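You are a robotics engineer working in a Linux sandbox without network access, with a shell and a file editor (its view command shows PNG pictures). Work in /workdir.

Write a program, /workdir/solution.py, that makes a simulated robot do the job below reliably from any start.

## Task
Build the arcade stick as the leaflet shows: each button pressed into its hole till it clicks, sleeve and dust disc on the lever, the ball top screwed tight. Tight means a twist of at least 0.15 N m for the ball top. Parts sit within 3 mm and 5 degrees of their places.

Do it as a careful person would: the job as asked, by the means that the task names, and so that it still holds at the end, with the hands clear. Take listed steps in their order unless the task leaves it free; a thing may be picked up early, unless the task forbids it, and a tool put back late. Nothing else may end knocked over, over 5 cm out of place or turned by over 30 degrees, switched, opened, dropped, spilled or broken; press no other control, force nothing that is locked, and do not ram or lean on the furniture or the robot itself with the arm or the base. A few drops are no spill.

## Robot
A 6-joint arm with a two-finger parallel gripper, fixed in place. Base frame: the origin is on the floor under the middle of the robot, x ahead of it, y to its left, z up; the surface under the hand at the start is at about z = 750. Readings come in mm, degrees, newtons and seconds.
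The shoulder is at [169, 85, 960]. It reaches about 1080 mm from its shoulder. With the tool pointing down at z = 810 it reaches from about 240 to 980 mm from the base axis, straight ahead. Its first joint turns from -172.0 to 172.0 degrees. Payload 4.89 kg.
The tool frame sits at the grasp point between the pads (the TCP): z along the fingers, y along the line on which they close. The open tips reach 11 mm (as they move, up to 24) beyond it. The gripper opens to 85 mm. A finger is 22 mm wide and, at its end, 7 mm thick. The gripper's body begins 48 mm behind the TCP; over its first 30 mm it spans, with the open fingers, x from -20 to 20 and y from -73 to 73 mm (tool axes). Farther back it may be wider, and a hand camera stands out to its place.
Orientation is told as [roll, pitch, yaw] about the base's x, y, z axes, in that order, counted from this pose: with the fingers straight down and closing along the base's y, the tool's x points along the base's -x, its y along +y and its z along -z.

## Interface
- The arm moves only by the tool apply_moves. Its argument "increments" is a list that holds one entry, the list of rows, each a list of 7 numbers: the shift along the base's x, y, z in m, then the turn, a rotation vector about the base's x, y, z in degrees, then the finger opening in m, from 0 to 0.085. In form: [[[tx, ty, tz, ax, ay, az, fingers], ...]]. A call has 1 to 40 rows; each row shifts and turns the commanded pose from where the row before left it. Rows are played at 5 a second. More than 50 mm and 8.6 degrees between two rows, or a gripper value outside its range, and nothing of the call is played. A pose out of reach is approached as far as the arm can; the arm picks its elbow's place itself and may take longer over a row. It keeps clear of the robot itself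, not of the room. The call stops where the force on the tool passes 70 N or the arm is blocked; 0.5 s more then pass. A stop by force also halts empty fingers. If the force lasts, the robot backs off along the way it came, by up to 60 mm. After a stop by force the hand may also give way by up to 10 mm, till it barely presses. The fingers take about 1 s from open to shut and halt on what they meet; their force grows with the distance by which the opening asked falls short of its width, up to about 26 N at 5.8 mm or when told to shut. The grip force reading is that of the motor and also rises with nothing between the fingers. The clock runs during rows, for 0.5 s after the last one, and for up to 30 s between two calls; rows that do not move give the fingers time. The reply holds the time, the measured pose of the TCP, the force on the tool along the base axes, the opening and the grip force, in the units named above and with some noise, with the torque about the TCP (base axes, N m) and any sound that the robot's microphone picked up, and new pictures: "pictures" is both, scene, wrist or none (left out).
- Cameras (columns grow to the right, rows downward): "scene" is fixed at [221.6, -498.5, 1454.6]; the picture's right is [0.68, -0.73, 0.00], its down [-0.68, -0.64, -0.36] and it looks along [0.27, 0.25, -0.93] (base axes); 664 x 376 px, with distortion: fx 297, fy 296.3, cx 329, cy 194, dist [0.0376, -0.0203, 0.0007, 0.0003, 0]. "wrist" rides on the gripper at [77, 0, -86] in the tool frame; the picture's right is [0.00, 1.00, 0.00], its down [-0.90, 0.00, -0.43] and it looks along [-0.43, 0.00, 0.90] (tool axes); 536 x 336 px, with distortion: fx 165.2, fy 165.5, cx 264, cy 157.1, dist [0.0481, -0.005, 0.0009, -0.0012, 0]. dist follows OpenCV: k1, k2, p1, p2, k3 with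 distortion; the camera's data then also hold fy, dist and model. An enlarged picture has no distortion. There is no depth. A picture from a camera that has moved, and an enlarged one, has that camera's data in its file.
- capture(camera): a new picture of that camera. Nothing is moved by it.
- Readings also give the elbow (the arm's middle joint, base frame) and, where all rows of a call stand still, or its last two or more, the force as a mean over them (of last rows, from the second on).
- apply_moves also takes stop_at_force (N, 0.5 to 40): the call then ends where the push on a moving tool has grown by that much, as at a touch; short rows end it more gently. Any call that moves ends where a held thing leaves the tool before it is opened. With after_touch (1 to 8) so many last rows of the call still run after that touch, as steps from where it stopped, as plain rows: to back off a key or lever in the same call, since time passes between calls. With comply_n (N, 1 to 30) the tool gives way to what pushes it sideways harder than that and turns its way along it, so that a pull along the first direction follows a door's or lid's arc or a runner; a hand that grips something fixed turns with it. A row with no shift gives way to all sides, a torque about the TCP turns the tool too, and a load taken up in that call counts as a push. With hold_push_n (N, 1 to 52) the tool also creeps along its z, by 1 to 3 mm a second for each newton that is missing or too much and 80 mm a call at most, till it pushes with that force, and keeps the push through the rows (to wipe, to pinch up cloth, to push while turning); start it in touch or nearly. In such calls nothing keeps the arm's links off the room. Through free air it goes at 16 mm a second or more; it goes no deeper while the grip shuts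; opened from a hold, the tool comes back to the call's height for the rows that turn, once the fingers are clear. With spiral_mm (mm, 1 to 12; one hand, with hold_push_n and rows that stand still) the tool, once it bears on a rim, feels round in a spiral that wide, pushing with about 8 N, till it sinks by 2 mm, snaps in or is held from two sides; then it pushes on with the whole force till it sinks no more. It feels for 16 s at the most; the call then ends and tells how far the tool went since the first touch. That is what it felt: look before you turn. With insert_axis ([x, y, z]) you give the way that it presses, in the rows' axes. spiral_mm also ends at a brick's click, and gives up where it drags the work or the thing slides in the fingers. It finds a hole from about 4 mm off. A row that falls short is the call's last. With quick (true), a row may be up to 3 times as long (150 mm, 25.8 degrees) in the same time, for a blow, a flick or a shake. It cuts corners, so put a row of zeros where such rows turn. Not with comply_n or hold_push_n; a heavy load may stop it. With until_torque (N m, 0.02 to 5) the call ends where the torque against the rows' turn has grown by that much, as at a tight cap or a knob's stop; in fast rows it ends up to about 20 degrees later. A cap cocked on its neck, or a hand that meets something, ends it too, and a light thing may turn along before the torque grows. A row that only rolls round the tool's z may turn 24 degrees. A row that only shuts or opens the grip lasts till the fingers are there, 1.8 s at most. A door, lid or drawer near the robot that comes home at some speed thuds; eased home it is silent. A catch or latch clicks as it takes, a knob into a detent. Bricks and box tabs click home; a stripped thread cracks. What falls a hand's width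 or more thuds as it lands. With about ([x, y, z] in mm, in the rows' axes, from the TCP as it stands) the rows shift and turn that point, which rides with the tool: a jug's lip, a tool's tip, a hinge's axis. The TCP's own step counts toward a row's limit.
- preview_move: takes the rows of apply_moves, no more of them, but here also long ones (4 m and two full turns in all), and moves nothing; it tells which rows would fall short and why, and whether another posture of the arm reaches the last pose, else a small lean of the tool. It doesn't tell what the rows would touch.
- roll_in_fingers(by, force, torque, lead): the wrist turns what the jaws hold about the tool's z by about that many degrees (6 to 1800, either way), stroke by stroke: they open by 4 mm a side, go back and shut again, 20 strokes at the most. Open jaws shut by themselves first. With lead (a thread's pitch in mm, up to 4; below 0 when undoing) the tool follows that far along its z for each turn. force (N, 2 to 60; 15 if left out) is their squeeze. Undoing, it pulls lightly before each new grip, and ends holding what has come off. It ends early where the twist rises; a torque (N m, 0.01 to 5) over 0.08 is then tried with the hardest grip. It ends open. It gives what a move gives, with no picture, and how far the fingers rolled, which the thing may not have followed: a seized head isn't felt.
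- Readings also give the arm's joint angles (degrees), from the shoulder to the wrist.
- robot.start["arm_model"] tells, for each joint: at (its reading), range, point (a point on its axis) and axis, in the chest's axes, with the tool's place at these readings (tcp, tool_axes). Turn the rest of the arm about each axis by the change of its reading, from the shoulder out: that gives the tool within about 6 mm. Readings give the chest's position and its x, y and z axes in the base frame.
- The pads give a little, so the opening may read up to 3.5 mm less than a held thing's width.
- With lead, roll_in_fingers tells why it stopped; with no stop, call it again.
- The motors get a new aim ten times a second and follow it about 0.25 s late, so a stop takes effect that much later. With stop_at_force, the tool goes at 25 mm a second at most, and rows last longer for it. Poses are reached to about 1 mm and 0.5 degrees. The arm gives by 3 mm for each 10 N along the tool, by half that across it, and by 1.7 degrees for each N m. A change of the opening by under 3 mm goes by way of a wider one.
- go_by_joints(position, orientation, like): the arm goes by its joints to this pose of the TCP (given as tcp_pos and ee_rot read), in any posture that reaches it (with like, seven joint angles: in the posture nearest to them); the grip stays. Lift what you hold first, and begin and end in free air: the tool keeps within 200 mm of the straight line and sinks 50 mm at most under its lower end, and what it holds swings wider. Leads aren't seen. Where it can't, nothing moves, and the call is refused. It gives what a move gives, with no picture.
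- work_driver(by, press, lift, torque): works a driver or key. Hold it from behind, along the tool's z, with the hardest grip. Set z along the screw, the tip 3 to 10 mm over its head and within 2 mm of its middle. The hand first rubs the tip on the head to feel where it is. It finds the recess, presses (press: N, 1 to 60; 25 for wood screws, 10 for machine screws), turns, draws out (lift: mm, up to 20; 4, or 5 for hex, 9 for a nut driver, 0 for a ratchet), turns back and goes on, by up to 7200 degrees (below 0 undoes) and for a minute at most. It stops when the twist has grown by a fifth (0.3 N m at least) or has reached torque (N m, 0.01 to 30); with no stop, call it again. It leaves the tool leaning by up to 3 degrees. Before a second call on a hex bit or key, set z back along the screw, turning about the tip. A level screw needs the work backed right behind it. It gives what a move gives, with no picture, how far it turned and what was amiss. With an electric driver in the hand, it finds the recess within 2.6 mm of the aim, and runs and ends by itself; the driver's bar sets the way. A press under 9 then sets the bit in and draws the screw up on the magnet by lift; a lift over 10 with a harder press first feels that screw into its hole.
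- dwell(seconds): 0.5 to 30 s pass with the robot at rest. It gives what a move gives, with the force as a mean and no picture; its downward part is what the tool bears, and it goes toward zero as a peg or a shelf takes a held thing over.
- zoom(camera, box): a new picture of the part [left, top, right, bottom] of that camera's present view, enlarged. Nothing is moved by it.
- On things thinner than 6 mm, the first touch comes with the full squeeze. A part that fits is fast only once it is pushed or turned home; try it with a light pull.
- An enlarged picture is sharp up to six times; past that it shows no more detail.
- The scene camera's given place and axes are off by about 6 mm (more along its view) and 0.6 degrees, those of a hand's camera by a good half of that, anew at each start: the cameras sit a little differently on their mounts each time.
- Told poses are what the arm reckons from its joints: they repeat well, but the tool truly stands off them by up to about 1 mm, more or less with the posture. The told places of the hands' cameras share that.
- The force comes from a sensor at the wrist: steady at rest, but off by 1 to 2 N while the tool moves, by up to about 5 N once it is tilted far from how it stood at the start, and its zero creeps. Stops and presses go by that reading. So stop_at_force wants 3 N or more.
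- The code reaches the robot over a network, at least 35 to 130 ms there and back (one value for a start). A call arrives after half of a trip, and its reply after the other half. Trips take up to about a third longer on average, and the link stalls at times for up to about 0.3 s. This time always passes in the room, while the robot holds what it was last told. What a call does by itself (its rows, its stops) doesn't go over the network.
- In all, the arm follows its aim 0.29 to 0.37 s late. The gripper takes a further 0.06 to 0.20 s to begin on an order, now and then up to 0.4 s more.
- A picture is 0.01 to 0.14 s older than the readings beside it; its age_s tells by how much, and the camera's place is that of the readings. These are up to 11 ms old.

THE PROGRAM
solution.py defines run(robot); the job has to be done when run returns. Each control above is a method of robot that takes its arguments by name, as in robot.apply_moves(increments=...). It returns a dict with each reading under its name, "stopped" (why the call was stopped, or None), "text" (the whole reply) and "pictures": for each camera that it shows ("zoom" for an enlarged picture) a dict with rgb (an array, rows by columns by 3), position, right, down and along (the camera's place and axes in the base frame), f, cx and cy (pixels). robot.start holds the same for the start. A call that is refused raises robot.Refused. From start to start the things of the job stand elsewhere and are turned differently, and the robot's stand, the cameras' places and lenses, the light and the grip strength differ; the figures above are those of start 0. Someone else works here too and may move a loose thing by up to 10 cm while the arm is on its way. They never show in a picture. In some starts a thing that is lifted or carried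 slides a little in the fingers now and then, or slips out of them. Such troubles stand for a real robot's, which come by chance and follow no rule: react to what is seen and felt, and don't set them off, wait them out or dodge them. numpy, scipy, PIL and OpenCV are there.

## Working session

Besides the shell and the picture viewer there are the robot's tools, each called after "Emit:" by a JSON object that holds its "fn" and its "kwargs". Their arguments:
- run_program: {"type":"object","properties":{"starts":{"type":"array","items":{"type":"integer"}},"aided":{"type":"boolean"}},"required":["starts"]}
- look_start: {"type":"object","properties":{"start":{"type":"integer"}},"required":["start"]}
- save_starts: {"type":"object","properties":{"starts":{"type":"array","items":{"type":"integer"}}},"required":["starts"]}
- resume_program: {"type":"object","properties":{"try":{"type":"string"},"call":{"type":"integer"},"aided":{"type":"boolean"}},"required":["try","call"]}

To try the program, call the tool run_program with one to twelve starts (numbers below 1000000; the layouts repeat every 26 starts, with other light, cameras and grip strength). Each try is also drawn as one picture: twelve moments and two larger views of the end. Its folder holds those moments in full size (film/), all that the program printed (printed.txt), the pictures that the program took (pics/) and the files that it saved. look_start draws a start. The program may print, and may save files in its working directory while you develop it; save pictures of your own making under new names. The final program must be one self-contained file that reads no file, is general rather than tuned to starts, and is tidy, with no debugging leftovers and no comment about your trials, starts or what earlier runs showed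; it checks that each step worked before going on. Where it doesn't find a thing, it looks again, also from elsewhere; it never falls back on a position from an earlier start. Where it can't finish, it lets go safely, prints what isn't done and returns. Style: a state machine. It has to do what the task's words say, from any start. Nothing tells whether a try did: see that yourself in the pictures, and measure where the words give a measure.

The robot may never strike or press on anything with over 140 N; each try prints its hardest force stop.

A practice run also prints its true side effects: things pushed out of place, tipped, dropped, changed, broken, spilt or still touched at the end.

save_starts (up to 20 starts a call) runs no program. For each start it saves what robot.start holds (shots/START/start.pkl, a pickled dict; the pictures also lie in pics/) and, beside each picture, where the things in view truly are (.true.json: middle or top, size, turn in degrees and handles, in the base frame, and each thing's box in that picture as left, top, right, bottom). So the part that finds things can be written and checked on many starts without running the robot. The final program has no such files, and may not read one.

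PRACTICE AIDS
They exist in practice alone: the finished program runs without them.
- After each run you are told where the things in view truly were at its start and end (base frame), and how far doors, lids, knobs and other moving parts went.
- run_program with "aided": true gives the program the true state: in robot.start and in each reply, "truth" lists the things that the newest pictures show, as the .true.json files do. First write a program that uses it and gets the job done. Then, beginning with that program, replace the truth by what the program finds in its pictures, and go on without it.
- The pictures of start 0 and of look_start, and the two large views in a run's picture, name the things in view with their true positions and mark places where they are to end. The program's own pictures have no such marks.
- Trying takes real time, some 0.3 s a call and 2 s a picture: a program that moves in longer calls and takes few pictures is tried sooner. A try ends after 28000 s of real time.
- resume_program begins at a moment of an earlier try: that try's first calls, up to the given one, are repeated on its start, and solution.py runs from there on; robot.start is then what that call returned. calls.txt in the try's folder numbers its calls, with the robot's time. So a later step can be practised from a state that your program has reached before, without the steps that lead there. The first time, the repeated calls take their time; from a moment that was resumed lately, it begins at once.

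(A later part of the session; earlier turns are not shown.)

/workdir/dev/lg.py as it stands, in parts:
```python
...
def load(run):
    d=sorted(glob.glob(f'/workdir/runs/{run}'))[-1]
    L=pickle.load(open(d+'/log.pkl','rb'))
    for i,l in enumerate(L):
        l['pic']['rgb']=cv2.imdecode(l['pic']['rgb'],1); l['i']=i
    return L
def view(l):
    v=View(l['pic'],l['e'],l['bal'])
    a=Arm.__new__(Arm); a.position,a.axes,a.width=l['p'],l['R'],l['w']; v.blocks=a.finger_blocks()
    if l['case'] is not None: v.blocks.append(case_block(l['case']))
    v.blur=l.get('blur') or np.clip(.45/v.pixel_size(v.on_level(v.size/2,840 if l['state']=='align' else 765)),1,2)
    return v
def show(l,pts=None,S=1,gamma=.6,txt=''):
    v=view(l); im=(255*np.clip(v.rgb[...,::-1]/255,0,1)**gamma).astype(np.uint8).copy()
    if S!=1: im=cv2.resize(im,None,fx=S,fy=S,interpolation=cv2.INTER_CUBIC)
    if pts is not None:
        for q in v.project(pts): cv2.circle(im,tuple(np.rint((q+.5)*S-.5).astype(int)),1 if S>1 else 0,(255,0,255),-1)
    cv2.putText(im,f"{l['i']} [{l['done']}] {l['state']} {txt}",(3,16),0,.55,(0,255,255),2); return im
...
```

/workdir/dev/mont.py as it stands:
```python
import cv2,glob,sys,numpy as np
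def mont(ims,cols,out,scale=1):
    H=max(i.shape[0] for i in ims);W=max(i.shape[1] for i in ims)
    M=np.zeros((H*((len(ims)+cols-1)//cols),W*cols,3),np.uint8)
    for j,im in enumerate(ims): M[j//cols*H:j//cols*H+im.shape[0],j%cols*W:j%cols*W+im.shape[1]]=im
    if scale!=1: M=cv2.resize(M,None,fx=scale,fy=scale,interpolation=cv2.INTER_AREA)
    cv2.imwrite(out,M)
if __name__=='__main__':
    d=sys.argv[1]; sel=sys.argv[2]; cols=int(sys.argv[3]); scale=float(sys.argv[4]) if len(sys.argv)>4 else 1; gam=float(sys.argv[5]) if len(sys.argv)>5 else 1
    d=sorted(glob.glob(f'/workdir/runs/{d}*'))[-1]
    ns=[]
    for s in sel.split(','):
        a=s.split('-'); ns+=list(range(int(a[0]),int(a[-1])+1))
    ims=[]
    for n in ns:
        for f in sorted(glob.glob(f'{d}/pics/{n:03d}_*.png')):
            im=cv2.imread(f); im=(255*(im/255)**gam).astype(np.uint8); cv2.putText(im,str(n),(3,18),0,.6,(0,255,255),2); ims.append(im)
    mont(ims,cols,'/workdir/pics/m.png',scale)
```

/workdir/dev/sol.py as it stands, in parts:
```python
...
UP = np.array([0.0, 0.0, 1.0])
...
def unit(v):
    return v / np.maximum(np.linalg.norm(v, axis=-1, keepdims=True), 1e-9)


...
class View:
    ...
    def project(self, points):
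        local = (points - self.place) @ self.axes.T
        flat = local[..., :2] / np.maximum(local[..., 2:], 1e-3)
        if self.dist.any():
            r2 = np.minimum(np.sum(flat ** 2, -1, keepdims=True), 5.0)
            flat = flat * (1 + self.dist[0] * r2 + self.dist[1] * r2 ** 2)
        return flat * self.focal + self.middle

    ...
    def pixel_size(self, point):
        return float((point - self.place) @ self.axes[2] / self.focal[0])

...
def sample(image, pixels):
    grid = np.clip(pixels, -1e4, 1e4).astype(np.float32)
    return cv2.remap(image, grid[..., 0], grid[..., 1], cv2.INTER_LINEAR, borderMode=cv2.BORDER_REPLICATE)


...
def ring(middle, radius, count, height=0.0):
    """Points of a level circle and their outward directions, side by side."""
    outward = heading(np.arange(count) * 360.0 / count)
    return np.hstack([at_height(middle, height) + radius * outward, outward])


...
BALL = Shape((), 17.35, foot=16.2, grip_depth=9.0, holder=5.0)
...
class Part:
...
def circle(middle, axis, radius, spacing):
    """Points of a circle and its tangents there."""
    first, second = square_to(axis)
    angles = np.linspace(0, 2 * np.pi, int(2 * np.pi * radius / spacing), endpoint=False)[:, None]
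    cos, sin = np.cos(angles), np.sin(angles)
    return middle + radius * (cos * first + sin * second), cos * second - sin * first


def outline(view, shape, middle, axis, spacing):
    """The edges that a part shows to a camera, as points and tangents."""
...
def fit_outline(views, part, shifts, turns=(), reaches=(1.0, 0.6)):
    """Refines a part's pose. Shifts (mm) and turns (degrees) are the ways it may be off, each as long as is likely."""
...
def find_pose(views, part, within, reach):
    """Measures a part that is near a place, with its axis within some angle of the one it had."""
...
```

```bash
cd /workdir && cat src/d_case.py; cat dev/trace.py dev/build.sh dev/lg.py dev/res.sh dev/seq.py
```

```text
# ---------------------------------------------------------------- edges in pictures

@dataclass
class Edges:
    """Where a picture shows the lines that pass through some model points."""
    pixels: np.ndarray
    normals: np.ndarray
    found: np.ndarray

    def misses(self, view, points):
        return np.sum((view.project(points) - self.pixels) * self.normals, -1)[self.found]


def find_edges(view, points, across, along, reach, kind):
    """Searches across model lines for a thin dark "line", a "rise" in brightness, or "any" change of colour."""
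    pixels = view.project(points)
    tangents = unit(view.project(points + 0.1 * along) - pixels)
    normals = tangents[:, ::-1] * [1, -1]
    normals *= np.sign(np.sum((view.project(points + 0.1 * across) - pixels) * normals, -1, keepdims=True) + 1e-9)
    scale = view.pixel_size(points.mean(0))
    steps = np.arange(-int(2 * reach / scale) - 10, int(2 * reach / scale) + 11) / 2
    lines = pixels[:, None] + steps[:, None] * normals[:, None]
    strips = np.mean([sample(view.rgb, lines + side * tangents[:, None]) for side in (-2, -1, 0, 1, 2)], 0)
    strips = (strips + 12) / (strips.mean(1, keepdims=True) + 12) if kind == "any" else np.log(strips + 12)
    if kind == "line":
        grey = gaussian_filter1d(strips.mean(2), 1.5, axis=1)
        flank = int(np.clip(round(1.6 / scale), 4, 9))
        depth = np.minimum(np.roll(grey, flank, 1), np.roll(grey, -flank, 1)) - grey
        response = np.where(depth > 0.01, gaussian_filter1d(grey, 1.5, axis=1, order=2), 0) * 12
    elif kind == "rise":
        response = gaussian_filter1d(strips.min(2), 2.5, axis=1, order=1) * 2
    else:
        response = np.linalg.norm(gaussian_filter1d(strips, 2.2, axis=1, order=1), axis=2) * 4
    peaks = (response >= np.roll(response, 1, 1)) & (response >= np.roll(response, -1, 1))
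    peaks &= np.abs(steps) <= reach / scale
    nearness = np.exp(-0.7 * (steps * scale / reach) ** 2)
    best = np.argmax(np.where(peaks, np.minimum(response, 0.6) * nearness, -1), 1).clip(1, len(steps) - 2)
    left, top, right = (response[np.arange(len(best)), best + i] for i in (-1, 0, 1))
    shift = steps[best] + 0.25 * np.clip((right - left) / np.maximum(2 * top - left - right, 1e-6), -1, 1)
    hits = pixels + shift[:, None] * normals
    return Edges(hits, normals, peaks.any(1) & (top > 0.035) & view.shows(hits, 4))


def robust_fit(misses, values, tolerance, trust):
    """Finds values that make the misses (mm) small; misses far beyond the tolerance hardly count.

    The values are expected within about 1 of zero. Trust is the weight of all misses together against that.
    """
    steps = np.eye(len(values))
    for _ in range(6):
        miss = misses(values)
        slopes = np.stack([misses(values + 0.001 * step) - miss for step in steps]) / 0.001
        weighted = slopes * trust / max(len(miss), 1) / (1 + (miss / tolerance) ** 2)
        values = values - np.linalg.solve(weighted @ slopes.T + steps, weighted @ miss + values)
    return values


class Plan:
    """A picture laid flat on a level: a map of it from above."""

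    def __init__(self, view, z, middle, half, cell):
        self.cell = cell
        xs, ys = (np.arange(m - h, m + h, cell) for m, h in zip(middle[:2], np.broadcast_to(half, 2)))
        self.points = np.stack([*np.meshgrid(xs, ys), np.full((len(ys), len(xs)), z)], -1)
        pixels = view.project(self.points)
        self.seen = view.shows(pixels) & ((self.points - view.place) @ view.axes[2] > 1)
        blur = np.clip(0.45 * cell / max(view.pixel_size(at_height(middle, z)), 0.01), 0.4, 3.0)
        self.rgb = sample(cv2.GaussianBlur(view.rgb.astype(np.float32), (0, 0), blur), pixels)

    def slopes(self, image, blur):
        smooth = cv2.GaussianBlur(np.log(image + 12), (0, 0), blur)
        seen = self.seen if image.ndim == 2 else self.seen[..., None]
        return [np.gradient(smooth, axis=axis) * seen for axis in (1, 0)]

    def gather(self, fields, offsets, weights):
        """For each place, the mean of the weighted fields at the given offsets from it."""
        cells = np.rint(offsets[:, :2] / self.cell).astype(int)
        half = np.abs(cells).max()
        total = 0
        for image, weight in zip(fields, weights):
            kernel = np.zeros((2 * half + 1, 2 * half + 1), np.float32)
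            np.add.at(kernel, (cells[:, 1] + half, cells[:, 0] + half), weight / len(cells))
            total = total + cv2.filter2D(image.astype(np.float32), -1, kernel, borderType=cv2.BORDER_CONSTANT)
        return total


# ---------------------------------------------------------------- the case

def ring(middle, radius, count, height=0.0):
    """Points of a level circle and their outward directions, side by side."""
    outward = heading(np.arange(count) * 360.0 / count)
    return np.hstack([at_height(middle, height) + radius * outward, outward])


STRIPE = np.array([[x, STRIPE_Y, 0, 0, 1, 0] for x in np.arange(-112.0, 113, 4)])


def case_marks(filled, fine):
    """The panel's marks as (points and directions, kind of edge), with buttons in the first so many holes."""
    holes = list(zip(HOLES, HOLE_RADII))
    lever = ring(LEVER, LEVER_RING, 64)
    empty = [ring(place, radius + 2.5 * fine, 40) for place, radius in holes[filled:]]
    if not fine:
        rims = [ring(place, radius + 1.5, 40, 1.5) for place, radius in holes[2:filled]]
        return [(lever, "line"), (np.vstack(empty + rims + [STRIPE]), "rise")]
    marks = [(np.vstack(empty + [lever]), "line"), (STRIPE, "rise")]
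    tops = [ring(place, radius - 2.6, 30, SEAT + 4.7) for place, radius in holes[:filled]]
    return marks + [(np.vstack(tops), "any")] if tops else marks


def on_case(pose, marks):
    """Takes marks to the base frame. A case's pose is x, y, the panel's z, and yaw."""
    axes = turn(UP * pose[3])
    return pose[:3] + marks[:, :3] @ axes.T, marks[:, 3:] @ axes.T


def case_point(pose, place, height=0.0):
    return pose[:3] + turn(UP * pose[3]) @ at_height(place, height)


def case_block(pose):
    """The case as a box: its middle, axes and half sizes."""
    return case_point(pose, (0, 0), -CASE_HEIGHT / 2), turn(UP * pose[3]), np.r_[CASE_HALF, CASE_HEIGHT / 2 - 0.5]


def search_case(view, z, middle, half, filled):
    """The pose at which the pattern of holes fits a picture best, and how well (0 to 1)."""
    plan = Plan(view, z, middle, half, 2.5)
    dx, dy = plan.slopes(plan.rgb.min(2), 1.0)
    strength = np.hypot(dx, dy) + 0.05
    marks = case_marks(filled, fine=False)[1][0]
    best = (-1.0, None)
    for yaw in np.arange(0.0, 360.0, 3.0):
        offsets, outward = on_case(np.array([0, 0, 0, yaw]), marks)
        score = plan.gather([dx / strength, dy / strength], offsets, outward.T[:2])
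        cell = np.unravel_index(score.argmax(), score.shape)
        if score[cell] > best[0]:
            best = (float(score[cell]), np.r_[plan.points[cell], yaw])
    return best


def case_edges(view, pose, filled, reach):
    sightings = []
    for marks, kind in case_marks(filled, fine=reach < 2):
        points, across = on_case(pose, marks)
        sightings.append((marks, find_edges(view, points, across, np.cross(UP, across), reach, kind)))
    return sightings


def case_misses(view, pose, sightings):
    return np.concatenate([edges.misses(view, on_case(pose, marks)[0]) for marks, edges in sightings])


def fit_case(view, guess, filled, height_play=0.7):
    """Refines the case's pose in a picture. Returns the pose, the marks seen and the share of them that agree."""
    scale, play = view.pixel_size(guess[:3]), np.array([10.0, 10.0, height_play, 5.0])
    values = np.zeros(4)
    for reach in (6.0, 3.0, 1.3, 0.9):
        sightings = case_edges(view, guess + play * values, filled, reach)
        values = robust_fit(lambda v: case_misses(view, guess + play * v, sightings) * scale, values, reach / 6, 1000)
    pose = guess + play * values
    shown = sum(view.shows(view.project(on_case(pose, marks)[0]), 4).sum() for marks, _ in sightings)
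    agreeing = np.sum(np.abs(case_misses(view, pose, sightings)) * scale < max(0.3, 0.5 * scale))
    return pose, sightings, agreeing / max(shown, 80)


def calibrate(shots, pose):
    """The hand camera's mount error and the case's pose that explain all (view, marks seen), and the worst misfit."""
    def misses(values):
        for view, sightings in shots:
            view.correct(values[:6])
            yield case_misses(view, values[6:], sightings) * view.pixel_size(values[6:9])

    def doubts(values):
        return np.r_[values[:6] / [4, 4, 4, 0.5, 0.5, 0.5], (values[8] - TABLE_Z - CASE_HEIGHT) / 2]

    values = least_squares(lambda v: np.concatenate([*misses(v), doubts(v)]), np.r_[np.zeros(6), pose],
                           loss="soft_l1", f_scale=0.5).x
    return values[:6], values[6:], max(np.median(np.abs(miss)) for miss in misses(values))


# ======== development tracing (not part of the final program)
import pickle as _pickle
np.set_printoptions(precision=1, suppress=True, linewidth=220)
_LOG=[]; _N=[0]; _JOB=[None]; _ST=['']
_DROP=@DROP@   # chance of a deliberate drop per step: buttons, lever parts
def _short(x):
    if isinstance(x,Part): return f"{x.kind}{x.middle.round(1)}t{x.tilt:.0f}b{bearing(x.axis):.0f}s{x.share:.2f}"
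    if isinstance(x,Grasp): return f"grasp(c{x.cost:.1f} {_short(x.axes)} {x.point} w{x.width:.0f}{' ROUGH'*x.rough})"
    if isinstance(x,(list,tuple)): return '['+', '.join(_short(y) for y in x)+']'
    if isinstance(x,float): return f"{x:.2f}"
    if isinstance(x,np.ndarray) and x.shape==(3,3):
        t,y=tilt_and_yaw(x); return f"yaw{y:.0f}lean{upright_lean(UP@x):.0f}"
    return str(x)
class _Proxy:
    def __init__(s,r):
        s._r=r; s.start=r.start; s.Refused=r.Refused
        s.rng=np.random.default_rng(int(r.start['pictures']['wrist']['rgb'].sum())); s.plan={}
    def _drop(s,k):
        j=_JOB[0]
        if not(j and j.hold and _ST[0]=='align' and j.arm.clamped and j.arm.position[2]>j.bench.carry_height-3): return
        d=j.bench.done
        if d not in s.plan:
            far=np.linalg.norm((j.arm.position-j.seat)[:2])
            s.plan[d]=s.rng.uniform(0,far) if s.rng.random()<(1 if d<2 and _DROP[0] else _DROP[d>9]) else None
        if s.plan[d] is None: return
        rows=k['increments'][0]
        for i,row in enumerate(rows):
            s.plan[d]-=1000*np.hypot(row[0],row[1])
            if s.plan[d]<0:
                s.plan[d]=None
                k['increments']=[[r[:6]+[(j.arm.width+25)/1000] if n>=i-1 else r for n,r in enumerate(rows[:i+3])]+[[0]*6+[(j.arm.width+25)/1000]]*3+[[0]*7]*7]
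                print('   FORCED DROP left the tool'); return
    def __getattr__(s,n):
        f=getattr(s._r,n)
        def g(**k):
            if n=='apply_moves' and max(_DROP): s._drop(k)
            try: r=f(**k)
            except s.Refused as e: print('   REFUSED',n,e); raise
            _N[0]+=1
            h=[l[7:] for l in r['text'].splitlines() if l.startswith('heard')]
            if 'out of reach' in r['text']: print('   SHORT',[l[45:150] for l in r['text'].splitlines() if 'out of reach' in l])
            if 'spiral_mm' in k: print('   SPIRAL',[l[-30:] for l in r['text'].splitlines() if 'first touch' in l])
            if r.get('stopped') or h or n=='roll_in_fingers' or 'spiral_mm' in k:
                why=str(r.get('stopped')).replace('stopped in ','').replace('the force on the tool changed by as much as was asked','TOUCH').split('; the commanded')[0]
                print(f"   #{_N[0]} {n[:4]} p={np.array(r['tcp_pos'])} w={r['grip_width']} F={np.array(r['contact_force'])} {why[:(200 if n!='apply_moves' else 50)]} {h or ''}")
            if n=='zoom':
                j=_JOB[0]; a=j.arm; p=dict(r['pictures']['zoom']); p['rgb']=cv2.imencode('.png',p['rgb'])[1]
                _LOG.append(dict(n=_N[0],pic=p,p=a.position.copy(),R=a.axes.copy(),w=a.width,state=_ST[0],done=j.bench.done,case=j.bench.case,hold=j.hold and (j.hold.point.copy(),j.hold.axis.copy()),e=j.eye.mount_error,bal=j.eye.balance,truth=r.get('truth'),parts=[(q.kind,q.middle.copy(),q.axis.copy()) for q in j.bench.parts]))
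            return r
        return g
_look=Eye.look
def _look2(self,target,height):
    v=_look(self,target,height); _LOG[-1].update(blur=v.blur,target=np.array(target),height=height); return v
Eye.look=_look2
def _wrap_state(name):
    f=getattr(Job,name)
    def g(self):
        _JOB[0]=self; _ST[0]=name; b=self.bench
        print(f"[{b.done}] {name} #{_N[0]} t={self.arm.reply['time']:.0f} pic={len(_LOG)}")
        r=f(self)
        if name=='survey': print('   ',' '.join(f"{p.kind}{p.share:.2f}" for p in b.parts))
        if name=='find_case': print('   ',b.case)
        if name=='calibrate': print('   ',self.eye.mount_error,b.case)
        if name=='approach' and r is State.GRASP: print('   ',_short(self.plan))
        if name in('grasp','align') and self.hold: print('    hold',self.hold.point,f'up-lean {upright_lean(self.hold.axis):.0f}',self.hold.lean,'w',self.arm.width,_short(self.setting) if name=='align' else '')
        if name=='set_down': print('    at',self.arm.position,_short(self.arm.axes))
        return r
    setattr(Job,name,g)
for _s in State:
    if hasattr(Job,_s.name.lower()): _wrap_state(_s.name.lower())
def _wrap_fn(name,states,fmt):
    f=globals()[name]
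    def g(*a,**k):
        r=f(*a,**k)
        if _ST[0] in states: print('     ',name,fmt(a,r))
        return r
    globals()[name]=g
def _wrap_m(name,fmt):
    f=getattr(Job,name)
    def g(*a):
        r=f(*a); print('     ',name,fmt(a,r)); return r
    setattr(Job,name,g)
_wrap_m('measure',lambda a,r:_short(r))
def _fp(a,r):
    _LOG[-1].setdefault('found',[]).append((r.kind,r.middle,r.axis,r.share,len(a[0])))
    return f"pic{len(_LOG)-1} x{len(a[0])} {_short(a[1])} -> {_short(r)}"
_wrap_fn('find_pose',('search',),_fp)
_wrap_fn('fit_case',('align','find_case','check','inspect'),lambda a,r:f"d={r[0]-a[1]} share={r[2]:.2f}")
_wrap_fn('search_case',('find_case','calibrate'),lambda a,r:_short(r))
_wrap_fn('find_held',('align',),lambda a,r:f"d={(r.middle-a[1].middle)@a[2]} turn={swing(a[1].axis,r.axis)@a[2][:,1]:.1f} share={r.share:.2f}")
_wrap_fn('fit_outline',('check',),lambda a,r:f"d={r.middle-a[1].middle} share={r.share:.2f}")
_run=run
def run(robot):
    try: _run(_Proxy(robot))
    finally:
        _pickle.dump(_LOG,open('log.pkl','wb'))
        print('END done',_JOB[0].bench.done,'calls',_N[0],'pics',len(_LOG),'t',_JOB[0].arm.reply['time'])
        print(' '*4000)
#!/bin/bash
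cd /workdir; cat src/*.py > dev/sol.py; python3 -m pyflakes dev/sol.py 2>/dev/null
if [ "$1" = t ]; then (cat dev/sol.py; sed "s/@DROP@/(${2:-0,0})/" dev/trace.py) > solution.py; fi
if [ "$1" = f ]; then cp dev/sol.py solution.py; fi
import sys,glob,pickle,cv2,numpy as np
sys.path.insert(0,'/workdir/dev')
from sol import *
from mont import mont
np.set_printoptions(precision=2,suppress=True,linewidth=200)
def load(run):
    d=sorted(glob.glob(f'/workdir/runs/{run}'))[-1]
    L=pickle.load(open(d+'/log.pkl','rb'))
    for i,l in enumerate(L):
        l['pic']['rgb']=cv2.imdecode(l['pic']['rgb'],1); l['i']=i
    return L
def view(l):
    v=View(l['pic'],l['e'],l['bal'])
    a=Arm.__new__(Arm); a.position,a.axes,a.width=l['p'],l['R'],l['w']; v.blocks=a.finger_blocks()
    if l['case'] is not None: v.blocks.append(case_block(l['case']))
    v.blur=l.get('blur') or np.clip(.45/v.pixel_size(v.on_level(v.size/2,840 if l['state']=='align' else 765)),1,2)
    return v
def show(l,pts=None,S=1,gamma=.6,txt=''):
    v=view(l); im=(255*np.clip(v.rgb[...,::-1]/255,0,1)**gamma).astype(np.uint8).copy()
    if S!=1: im=cv2.resize(im,None,fx=S,fy=S,interpolation=cv2.INTER_CUBIC)
    if pts is not None:
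        for q in v.project(pts): cv2.circle(im,tuple(np.rint((q+.5)*S-.5).astype(int)),1 if S>1 else 0,(255,0,255),-1)
    cv2.putText(im,f"{l['i']} [{l['done']}] {l['state']} {txt}",(3,16),0,.55,(0,255,255),2); return im
if __name__=='__main__':
    L=load(sys.argv[1]); ns=[]
    for s in sys.argv[2].split(','):
        a=s.split('-'); ns+=list(range(int(a[0]),int(a[-1])+1))
    mont([show(L[n]) for n in ns if n<len(L)],int(sys.argv[3]),'/workdir/pics/m.png',float(sys.argv[4]) if len(sys.argv)>4 else 1)
#!/bin/bash
# res.sh RUN CALL STATE
cd /workdir; dev/build.sh t; sed "s/@RUN@/$1/;s/@N@/$2/;s/@STATE@/$3/" dev/x_resume.py >> solution.py
import sys,re,glob
# compact state sequence of runs
AB=dict(search='SE',unscrew='UN',find_case='FC',calibrate='CAL',survey='SV',approach='a',grasp='g',align='l',lower='w',press='p',check='ck',screw='SC',set_down='SD',study_ball='SB',recover='RC',inspect='IN',give_up='GU')
for d in sorted(glob.glob('/workdir/runs/'+sys.argv[1])):
    t=open(d+'/printed.txt').read(); steps={}
    for m in re.finditer(r'^\[(\d+)\] (\w+) #(\d+)|^   (SPIRAL)|(left the tool)',t,re.M):
        if m[1]: k=int(m[1]); steps.setdefault(k,[]).append(AB.get(m[2],m[2].upper()))
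        else: steps[k].append('~' if m[4] else '!DROP')
    out=[]
    for k,s in steps.items():
        s=' '.join(s)
        if s not in('a g l w p','a g l w ck','a g l w SC ck','FC CAL SV a g l w p','IN'): out.append(f'[{k}] {s[:int(sys.argv[2]) if len(sys.argv)>2 else 150]}')
    print(d.split('/')[-1],' '.join(re.findall(r'END done.*|Traceback',t)),'|',' '.join(out))
```

```bash
cd /workdir && cp -r src bak/src_e && ls runs | tail -20 && sed -n '/^\[12\]/,$p' runs/028_start122/printed.txt | cut -c1-200 | head -90
```

```text
024_start81
024_start82
024_start83
024_start85
024_start86
024_start89
024_start92
024_start94
024_start97
024_start98
026_start98
027_start98
028_start106
028_start108
028_start111
028_start114
028_start116
028_start119
028_start122
028_start125
[12] approach #383 t=710 pic=76
      measure ball[ 182.3 -793.   766.2]t0b0s0.65
    grasp(c2.0 yaw-138lean-0 [ 0.   0.  13.8] w35)
[12] grasp #387 t=719 pic=77
    hold [ 0.1 -0.  14. ] up-lean 0 0.10000060923669538 w 34.4 
[12] set_down #391 t=728 pic=77
    at [ 481.5 -588.5  819.7] yaw-118lean0
[12] study_ball #398 t=749 pic=77
      measure ball[ 483.2 -587.8  766.1]t0b0s0.85
      measure ball[ 483.4 -586.4  766. ]t0b0s0.73
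      measure ball[ 482.7 -586.   766. ]t0b0s0.88
      measure ball[ 481.9 -586.4  766.1]t0b0s0.93
      measure ball[ 481.3 -587.1  766. ]t0b0s0.88
      measure ball[ 482.3 -588.2  766. ]t0b0s0.82
[12] approach #428 t=815 pic=83
      measure ball[ 483.7 -588.7  761.8]t0b0s0.86
    grasp(c0.0 yaw-66lean-0 [ 0.   0.  13.8] w35)
[12] grasp #433 t=828 pic=84
    hold [ 0.  -0.  13.1] up-lean -0 None w 34.4 
[12] align #437 t=837 pic=84
   FORCED DROP left the tool
   #438 appl p=[ 408.3 -531.6  886.2] w=0.0 F=[-0.1  0.7 -0.7] None ['thud']
[12] recover #438 t=843 pic=84
[12] check #441 t=848 pic=84
      fit_case d=[-0.1 -0.2  0.1  0. ] share=0.57
      fit_outline d=[-0.   0.4 -0.4] share=0.29
[12] search #444 t=851 pic=86
      find_pose pic88 x2 ball[ 562.7 -505.8  766.1]t0b0s0.80 -> ball[ 563.  -505.9  767. ]t0b0s0.93
[12] approach #449 t=856 pic=89
      measure ball[ 564.1 -505.3  766. ]t113b41s0.67
[12] approach #453 t=867 pic=90
      measure ball[ 564.  -505.4  766. ]t113b41s0.61
    grasp(c48.5 yaw41lean15 [ 4.   0.  14.5] w35)
[12] grasp #455 t=868 pic=91
    hold [ 4.1  0.  14.7] up-lean 128 36.0 w 33.2 
[12] set_down #462 t=882 pic=91
   #467 appl p=[ 509.5 -614.   780.5] w=33.2 F=[-0.1  0.7  0.6] row 12: TOUCH 
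    at [ 509.5 -613.8  825.2] yaw-59lean36
[12] study_ball #469 t=901 pic=91
      measure ball[ 512.6 -618.9  766.1]t0b0s0.65
      measure ball[ 512.3 -619.6  766.1]t92b-58s0.70
[12] approach #479 t=924 pic=93
      measure ball[ 512.1 -619.4  766.2]t92b-58s0.96
    grasp(c11.0 yaw134lean22 [-1.9  0.  14.8] w35)
[12] grasp #484 t=936 pic=94
    hold [-2.  -0.  14.9] up-lean -70 -50.0 w 33.6 
[12] set_down #488 t=945 pic=94
   #492 appl p=[ 504.6 -625.8  779.6] w=33.6 F=[ 0.4  1.6 -1.2] row 11: TOUCH 
    at [ 504.3 -625.1  824.2] yaw-136lean-50
[12] study_ball #494 t=962 pic=94
      measure ball[ 531.6 -600.6  766. ]t0b0s0.72
      measure ball[ 531.5 -600.2  766.1]t0b0s0.90
      measure ball[ 531.  -600.5  766.2]t116b34s0.89
[12] approach #510 t=995 pic=97
      measure ball[ 531.9 -600.8  766. ]t116b34s0.84
    grasp(c26.3 yaw-176lean22 [-1.9  0.  14.8] w35)
[12] grasp #515 t=1008 pic=98
    hold [-1.9 -0.  15. ] up-lean -97 -50.0 w 34.4 
[12] set_down #521 t=1019 pic=98
   #525 appl p=[ 504.3 -625.6  778.5] w=34.4 F=[ 0.5  1.6 -1.1] row 12: TOUCH 
    at [ 504.2 -625.3  822.8] yaw-136lean-50
[12] study_ball #527 t=1035 pic=98
      measure ball[ 512.1 -619.6  766.1]t0b0s0.68
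      measure ball[ 511.9 -619.2  766.2]t0b0s0.91
      measure ball[ 511.1 -619.3  766.2]t0b0s0.93
      measure ball[ 511.4 -619.6  766.1]t0b0s0.85
      measure ball[ 511.4 -620.1  766.1]t0b0s0.95
[12] approach #552 t=1090 pic=103
      measure ball[ 511.9 -619.4  766. ]t48b78s0.69
    grasp(c0.1 yaw-102lean-0 [-3.5  0.  13.8] w35)
[12] grasp #557 t=1103 pic=104
    hold [-3.4 -0.  14.1] up-lean -48 -47.51882956435696 w 34.0 
[12] set_down #561 t=1113 pic=104
   #565 appl p=[ 493.3 -596.2  777.7] w=34.0 F=[ 0.7  1.5 -1.2] row 12: TOUCH 
    at [ 493.5 -596.5  822.6] yaw-112lean-47
[12] study_ball #567 t=1128 pic=104
      measure ball[ 497.2 -591.6  766.1]t0b0s0.84
      measure ball[ 497.6 -590.5  766.1]t0b0s0.69
      measure ball[ 496.8 -589.7  766.1]t0b0s0.88
      measure ball[ 495.5 -590.1  766.1]t0b0s0.90
      measure ball[ 495.4 -590.9  766.1]t0b0s0.89
      measure ball[ 496.4 -591.8  766.1]t0b0s0.87
[12] approach #597 t=1195 pic=110
      measure ball[ 497.2 -592.4  761.7]t0b0s0.88
    grasp(c0.0 yaw-66lean-0 [ 0.   0.  13.8] w35)
[12] grasp #602 t=1207 pic=111
    hold [-0.1  0.  13.8] up-lean 0 None w 34.4 
[12] align #606 t=1217 pic=111
      fit_case d=[-0.1 -0.1 -0.6 -0.1] share=0.45
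      find_held d=[-0.5 -0.4 -0.5] turn=0.0 share=0.56
```

```bash
cd /workdir && cat > dev/t13.py <<'E'
from lg import *
import glob,os
for d in sorted(glob.glob('/workdir/runs/02[348]_*')):
    n=os.path.basename(d)
    try: L=load(n)
    except Exception as e: continue
    out=[]
    for l in L:
        if l['done']==12 and l['state']=='approach':
            v=view(l); ps=[p for p in l['parts'] if p[0]=='ball']
            if not ps: continue
            p=Part('ball',ps[0][1],ps[0][2])
            q=find_pose([v],p,0,25)
            if q.share<.5: continue
            q=fit_outline([v],q,8*np.eye(3))
            out.append(f"{q.middle[2]-(l['case'][2]-50):.1f}({p.middle[2]-(l['case'][2]-50):.0f})")
    print(n,' '.join(out[:12]))
E
cd dev && python3 t13.py
```

```text
023_start58 15.7(17) 15.3(16)
023_start61 15.4(17) 14.0(16)
023_start62 14.4(17) 13.7(16)
023_start64 19.6(16) 21.4(21)
023_start65 16.7(16) 15.5(16) 16.9(16) 15.1(16) 13.7(16)
023_start66 16.8(17) 17.5(16) 17.0(16) 17.7(16) 14.8(16) 17.3(16) 15.6(16) 15.4(16)
023_start67 13.7(16) 15.2(16) 15.3(16) 13.8(16)
023_start69 16.1(16) 15.3(16)
023_start71 16.5(16) 18.4(16) 16.2(16) 14.8(16) 15.3(16) 13.4(16)
023_start72 14.9(16) 14.7(16) 14.7(16) 15.6(16) 14.8(16)
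023_start77 16.3(17) 12.8(16)
023_start79 15.9(16) 18.2(16) 14.5(16) 15.9(16) 15.9(16) 14.9(16) 13.2(16)
024_start105 15.7(16) 18.0(16) 15.0(16) 15.1(16)
024_start80 14.3(16) 15.0(16)
024_start81 18.6(17) 15.5(16)
024_start82 21.2(17) 21.4(21)
024_start83 19.4(16) 21.0(21)
024_start85 18.3(16) 16.1(16)
024_start86 16.6(17) 15.0(16)
024_start89 18.5(17) 15.8(16)
024_start92 17.7(16) 17.3(16) 15.8(16) 14.0(16)
024_start94 19.8(16) 20.9(21)
024_start97 17.7(16) 18.0(16) 14.7(16) 13.1(16)
024_start98 15.7(16) 15.7(16)
028_start106 
028_start108 18.3(16) 16.1(16) 16.6(16) 17.3(16) 16.5(16) 15.0(16) 15.9(16) 11.8(16)
028_start111 19.5(17) 21.0(21) 16.7(16) 17.0(16) 15.1(16) 13.4(16)
028_start114 15.5(16) 14.1(16) 16.7(16) 14.4(16) 14.7(16) 15.0(16)
028_start116 21.0(17) 20.8(21) 15.1(16) 15.7(16) 15.1(16)
028_start119 13.7(16) 15.5(16) 15.4(16) 16.9(16) 16.3(16) 13.8(16) 16.8(16) 14.7(16)
028_start122 18.3(16) 12.0(16) 14.4(16) 14.2(16) 16.8(16) 15.5(16) 13.0(16) 11.8(16) 12.7(16) 14.1(16) 11.9(16) 14.7(16)
028_start125 20.3(16) 21.7(21) 66.9(66) 15.9(16) 14.8(16)
```

```bash
cd /workdir && python3 - <<'E'
import json,glob
for s in range(26):
    out=[]
    for f in glob.glob(f'shots/{s}/pics/*scene*.true.json'):
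        d=json.load(open(f))
        T=d if isinstance(d,list) else d.get('things',d)
        for t in T:
            if 'ball' in t['name'] or 'sleeve' in t['name'] or 'disc' in t['name'] or 'holder' in t['name'] or 'stand' in t['name']:
                out.append(f"{t['name'][:10]} {t.get('centre') or t.get('middle') or t.get('top')} t{t.get('tilt')}")
    print(s,' | '.join(out))
E
```

```text
0 lever slee [635.0, -190.0, 762.0] t0 | dust disc [585.0, -584.0, 764.0] t0 | ball top [547.0, -626.0, 772.0] t0
1 lever slee [343.0, -726.0, 762.0] t0 | dust disc [261.0, -772.0, 764.0] t0 | ball top [151.0, -755.0, 766.0] t115
2 lever slee [730.0, 548.0, 762.0] t0 | dust disc [645.0, 601.0, 764.0] t0 | ball top [520.0, 602.0, 767.0] t0
3 lever slee [456.0, 729.0, 762.0] t0 | dust disc [722.0, 436.0, 764.0] t0 | ball top [735.0, 375.0, 772.0] t0
4 lever slee [715.0, 538.0, 762.0] t0 | dust disc [822.0, 261.0, 764.0] t0 | ball top [822.0, 204.0, 772.0] t0
5 lever slee [603.0, 508.0, 762.0] t0 | dust disc [832.0, 263.0, 764.0] t0 | ball top [839.0, 206.0, 772.0] t0
6 lever slee [624.0, 652.0, 762.0] t0 | dust disc [644.0, 589.0, 764.0] t0 | ball top [669.0, 502.0, 767.0] t0
7 lever slee [643.0, 372.0, 762.0] t0 | dust disc [738.0, 330.0, 764.0] t0 | ball top [743.0, 273.0, 772.0] t0
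8 lever slee [711.0, 443.0, 762.0] t0 | dust disc [772.0, 311.0, 764.0] t0 | ball top [653.0, 330.0, 767.0] t0
9 lever slee [594.0, -692.0, 762.0] t0 | dust disc [165.0, -785.0, 764.0] t0 | ball top [258.0, -772.0, 767.0] t0
10 lever slee [788.0, -357.0, 762.0] t0 | dust disc [666.0, -509.0, 764.0] t0 | ball top [685.0, -394.0, 767.0] t0
11 lever slee [549.0, 416.0, 762.0] t0 | dust disc [729.0, 373.0, 764.0] t0 | ball top [723.0, 317.0, 772.0] t0
12 lever slee [745.0, 587.0, 762.0] t0 | dust disc [776.0, 309.0, 764.0] t0 | ball top [777.0, 252.0, 772.0] t0
13 lever slee [419.0, 422.0, 762.0] t0 | dust disc [722.0, 411.0, 764.0] t0 | ball top [730.0, 309.0, 767.0] t64
14 lever slee [785.0, 221.0, 762.0] t0 | dust disc [823.0, 12.0, 764.0] t0 | ball top [853.0, -98.0, 766.0] t115
15 lever slee [826.0, -98.0, 762.0] t0 | dust disc [885.0, -24.0, 764.0] t0 | ball top [796.0, -2.0, 767.0] t0
16 lever slee [677.0, 586.0, 762.0] t0 | dust disc [732.0, 246.0, 764.0] t0 | ball top [740.0, 189.0, 772.0] t0
17 lever slee [645.0, 475.0, 762.0] t0 | dust disc [723.0, 317.0, 764.0] t0 | ball top [744.0, 528.0, 767.0] t0
18 lever slee [337.0, -796.0, 762.0] t0 | dust disc [240.0, -791.0, 764.0] t0 | ball top [183.0, -790.0, 772.0] t0
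19 lever slee [725.0, 337.0, 762.0] t0 | dust disc [722.0, 211.0, 764.0] t0 | ball top [708.0, 100.0, 766.0] t115
20 lever slee [611.0, -463.0, 762.0] t0 | dust disc [672.0, -583.0, 764.0] t0 | ball top [590.0, -657.0, 766.0] t111
21 lever slee [829.0, 222.0, 762.0] t0 | dust disc [821.0, 95.0, 764.0] t0 | ball top [829.0, 24.0, 772.0] t0
22 lever slee [648.0, 616.0, 762.0] t0 | dust disc [730.0, 308.0, 764.0] t0 | ball top [730.0, 251.0, 772.0] t0
23 lever slee [735.0, 419.0, 767.0] t0 | dust disc [730.0, 376.0, 764.0] t0 | ball top [723.0, 320.0, 772.0] t0
24 lever slee [317.0, -798.0, 762.0] t0 | dust disc [211.0, -822.0, 764.0] t0 | ball top [154.0, -822.0, 772.0] t0
25 lever slee [745.0, 502.0, 762.0] t0 | dust disc [773.0, 314.0, 764.0] t0 | ball top [764.0, 219.0, 767.0] t0
```

```bash
cd /workdir/dev && cat > t14.py <<'E'
from lg import *
L=load('028_start122')
ims=[]
for i in (76,83,110):
    l=L[i]; v=view(l)
    t=[t for t in l['truth'] if 'ball' in t['name']][0]
    c=np.array(t.get('centre') or t.get('middle'),float); print(i,t, v.pixel_size(c), v.blur)
    p=find_pose([v],Part('ball',c,UP),0,25); p=fit_outline([v],p,8*np.eye(3)); print(p.middle)
    pts=outline(v,BALL,p.middle,UP,2.5)[0]
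    im=show(l,pts,S=3,gamma=1); u=(v.project(p.middle)*3).astype(int)
    ims.append(im[max(u[1]-260,0):u[1]+260,max(u[0]-260,0):u[0]+260])
    # radial profiles
    sight=unit(v.place-p.middle); ring,_=circle(0,sight,1,0.5)
    for w in ring[::3]:
        pr=sample(v.rgb,v.project(p.middle+w*np.arange(15.5,19.6,.4)[:,None])[None])[0]
        print('  R',pr[:,0].astype(int),'G',pr[:,1].astype(int))
mont(ims,3,'/workdir/pics/m.png',1)
E
python3 t14.py
```

```text
76 {'name': 'ball top', 'centre': [183.0, -790.0, 772.0], 'size': [35.0, 35.0, 33.0], 'yaw': 179.0, 'tilt': 0, 'foot_top_z': [755.0, 788.0]} 0.2566228579785325 1.6697075796713605
[ 184.27 -791.52  770.3 ]
  R [60 63 65 66 74 78 72 72 71 71 71] G [26 29 32 37 50 58 56 57 57 57 59]
  R [53 51 52 54 51 37 28 30 32 33 32] G [14 11 14 20 25 20 17 19 21 22 21]
  R [47 44 42 44 49 61 71 70 72 70 66] G [20 17 19 24 34 49 57 58 59 60 60]
  R [ 85  84  88  92  94 102  97  78  72  74  73] G [34 35 41 44 49 65 76 72 73 75 76]
83 {'name': 'ball top', 'centre': [482.0, -586.0, 767.0], 'size': [35.0, 35.0, 33.0], 'yaw': -160.0, 'tilt': 0, 'foot_top_z': [750.0, 783.0]} 0.2663257184009072 1.6711674924054467
[ 483.4  -587.62  763.5 ]
  R [49 49 46 47 48 47 39 34 35 36 38] G [21 20 18 20 26 33 33 32 33 35 36]
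  R [33 34 34 34 37 39 30 24 25 27 30] G [13 15 17 20 28 32 26 23 25 27 29]
  R [55 58 59 64 64 68 73 61 52 55 55] G [18 24 27 32 36 44 58 54 51 53 55]
  R [48 50 54 58 63 70 76 70 65 62 61] G [20 22 26 33 40 51 63 65 65 64 63]
110 {'name': 'ball top', 'centre': [496.0, -590.0, 767.0], 'size': [35.0, 35.0, 33.0], 'yaw': -175.0, 'tilt': 0, 'foot_top_z': [750.0, 783.0]} 0.26630645467728115 1.673285213863206
[ 496.43 -590.72  764.36]
  R [47 45 43 45 44 44 37 32 34 34 34] G [19 17 15 17 21 28 30 29 32 33 32]
  R [31 33 35 37 36 28 28 28 30 29 31] G [13 16 20 26 29 23 24 27 27 28 29]
  R [57 59 62 65 69 70 59 52 50 52 51] G [26 29 32 37 45 54 52 50 50 52 50]
  R [45 47 50 52 58 60 66 68 64 63 60] G [16 19 24 27 33 38 49 58 62 64 61]
```

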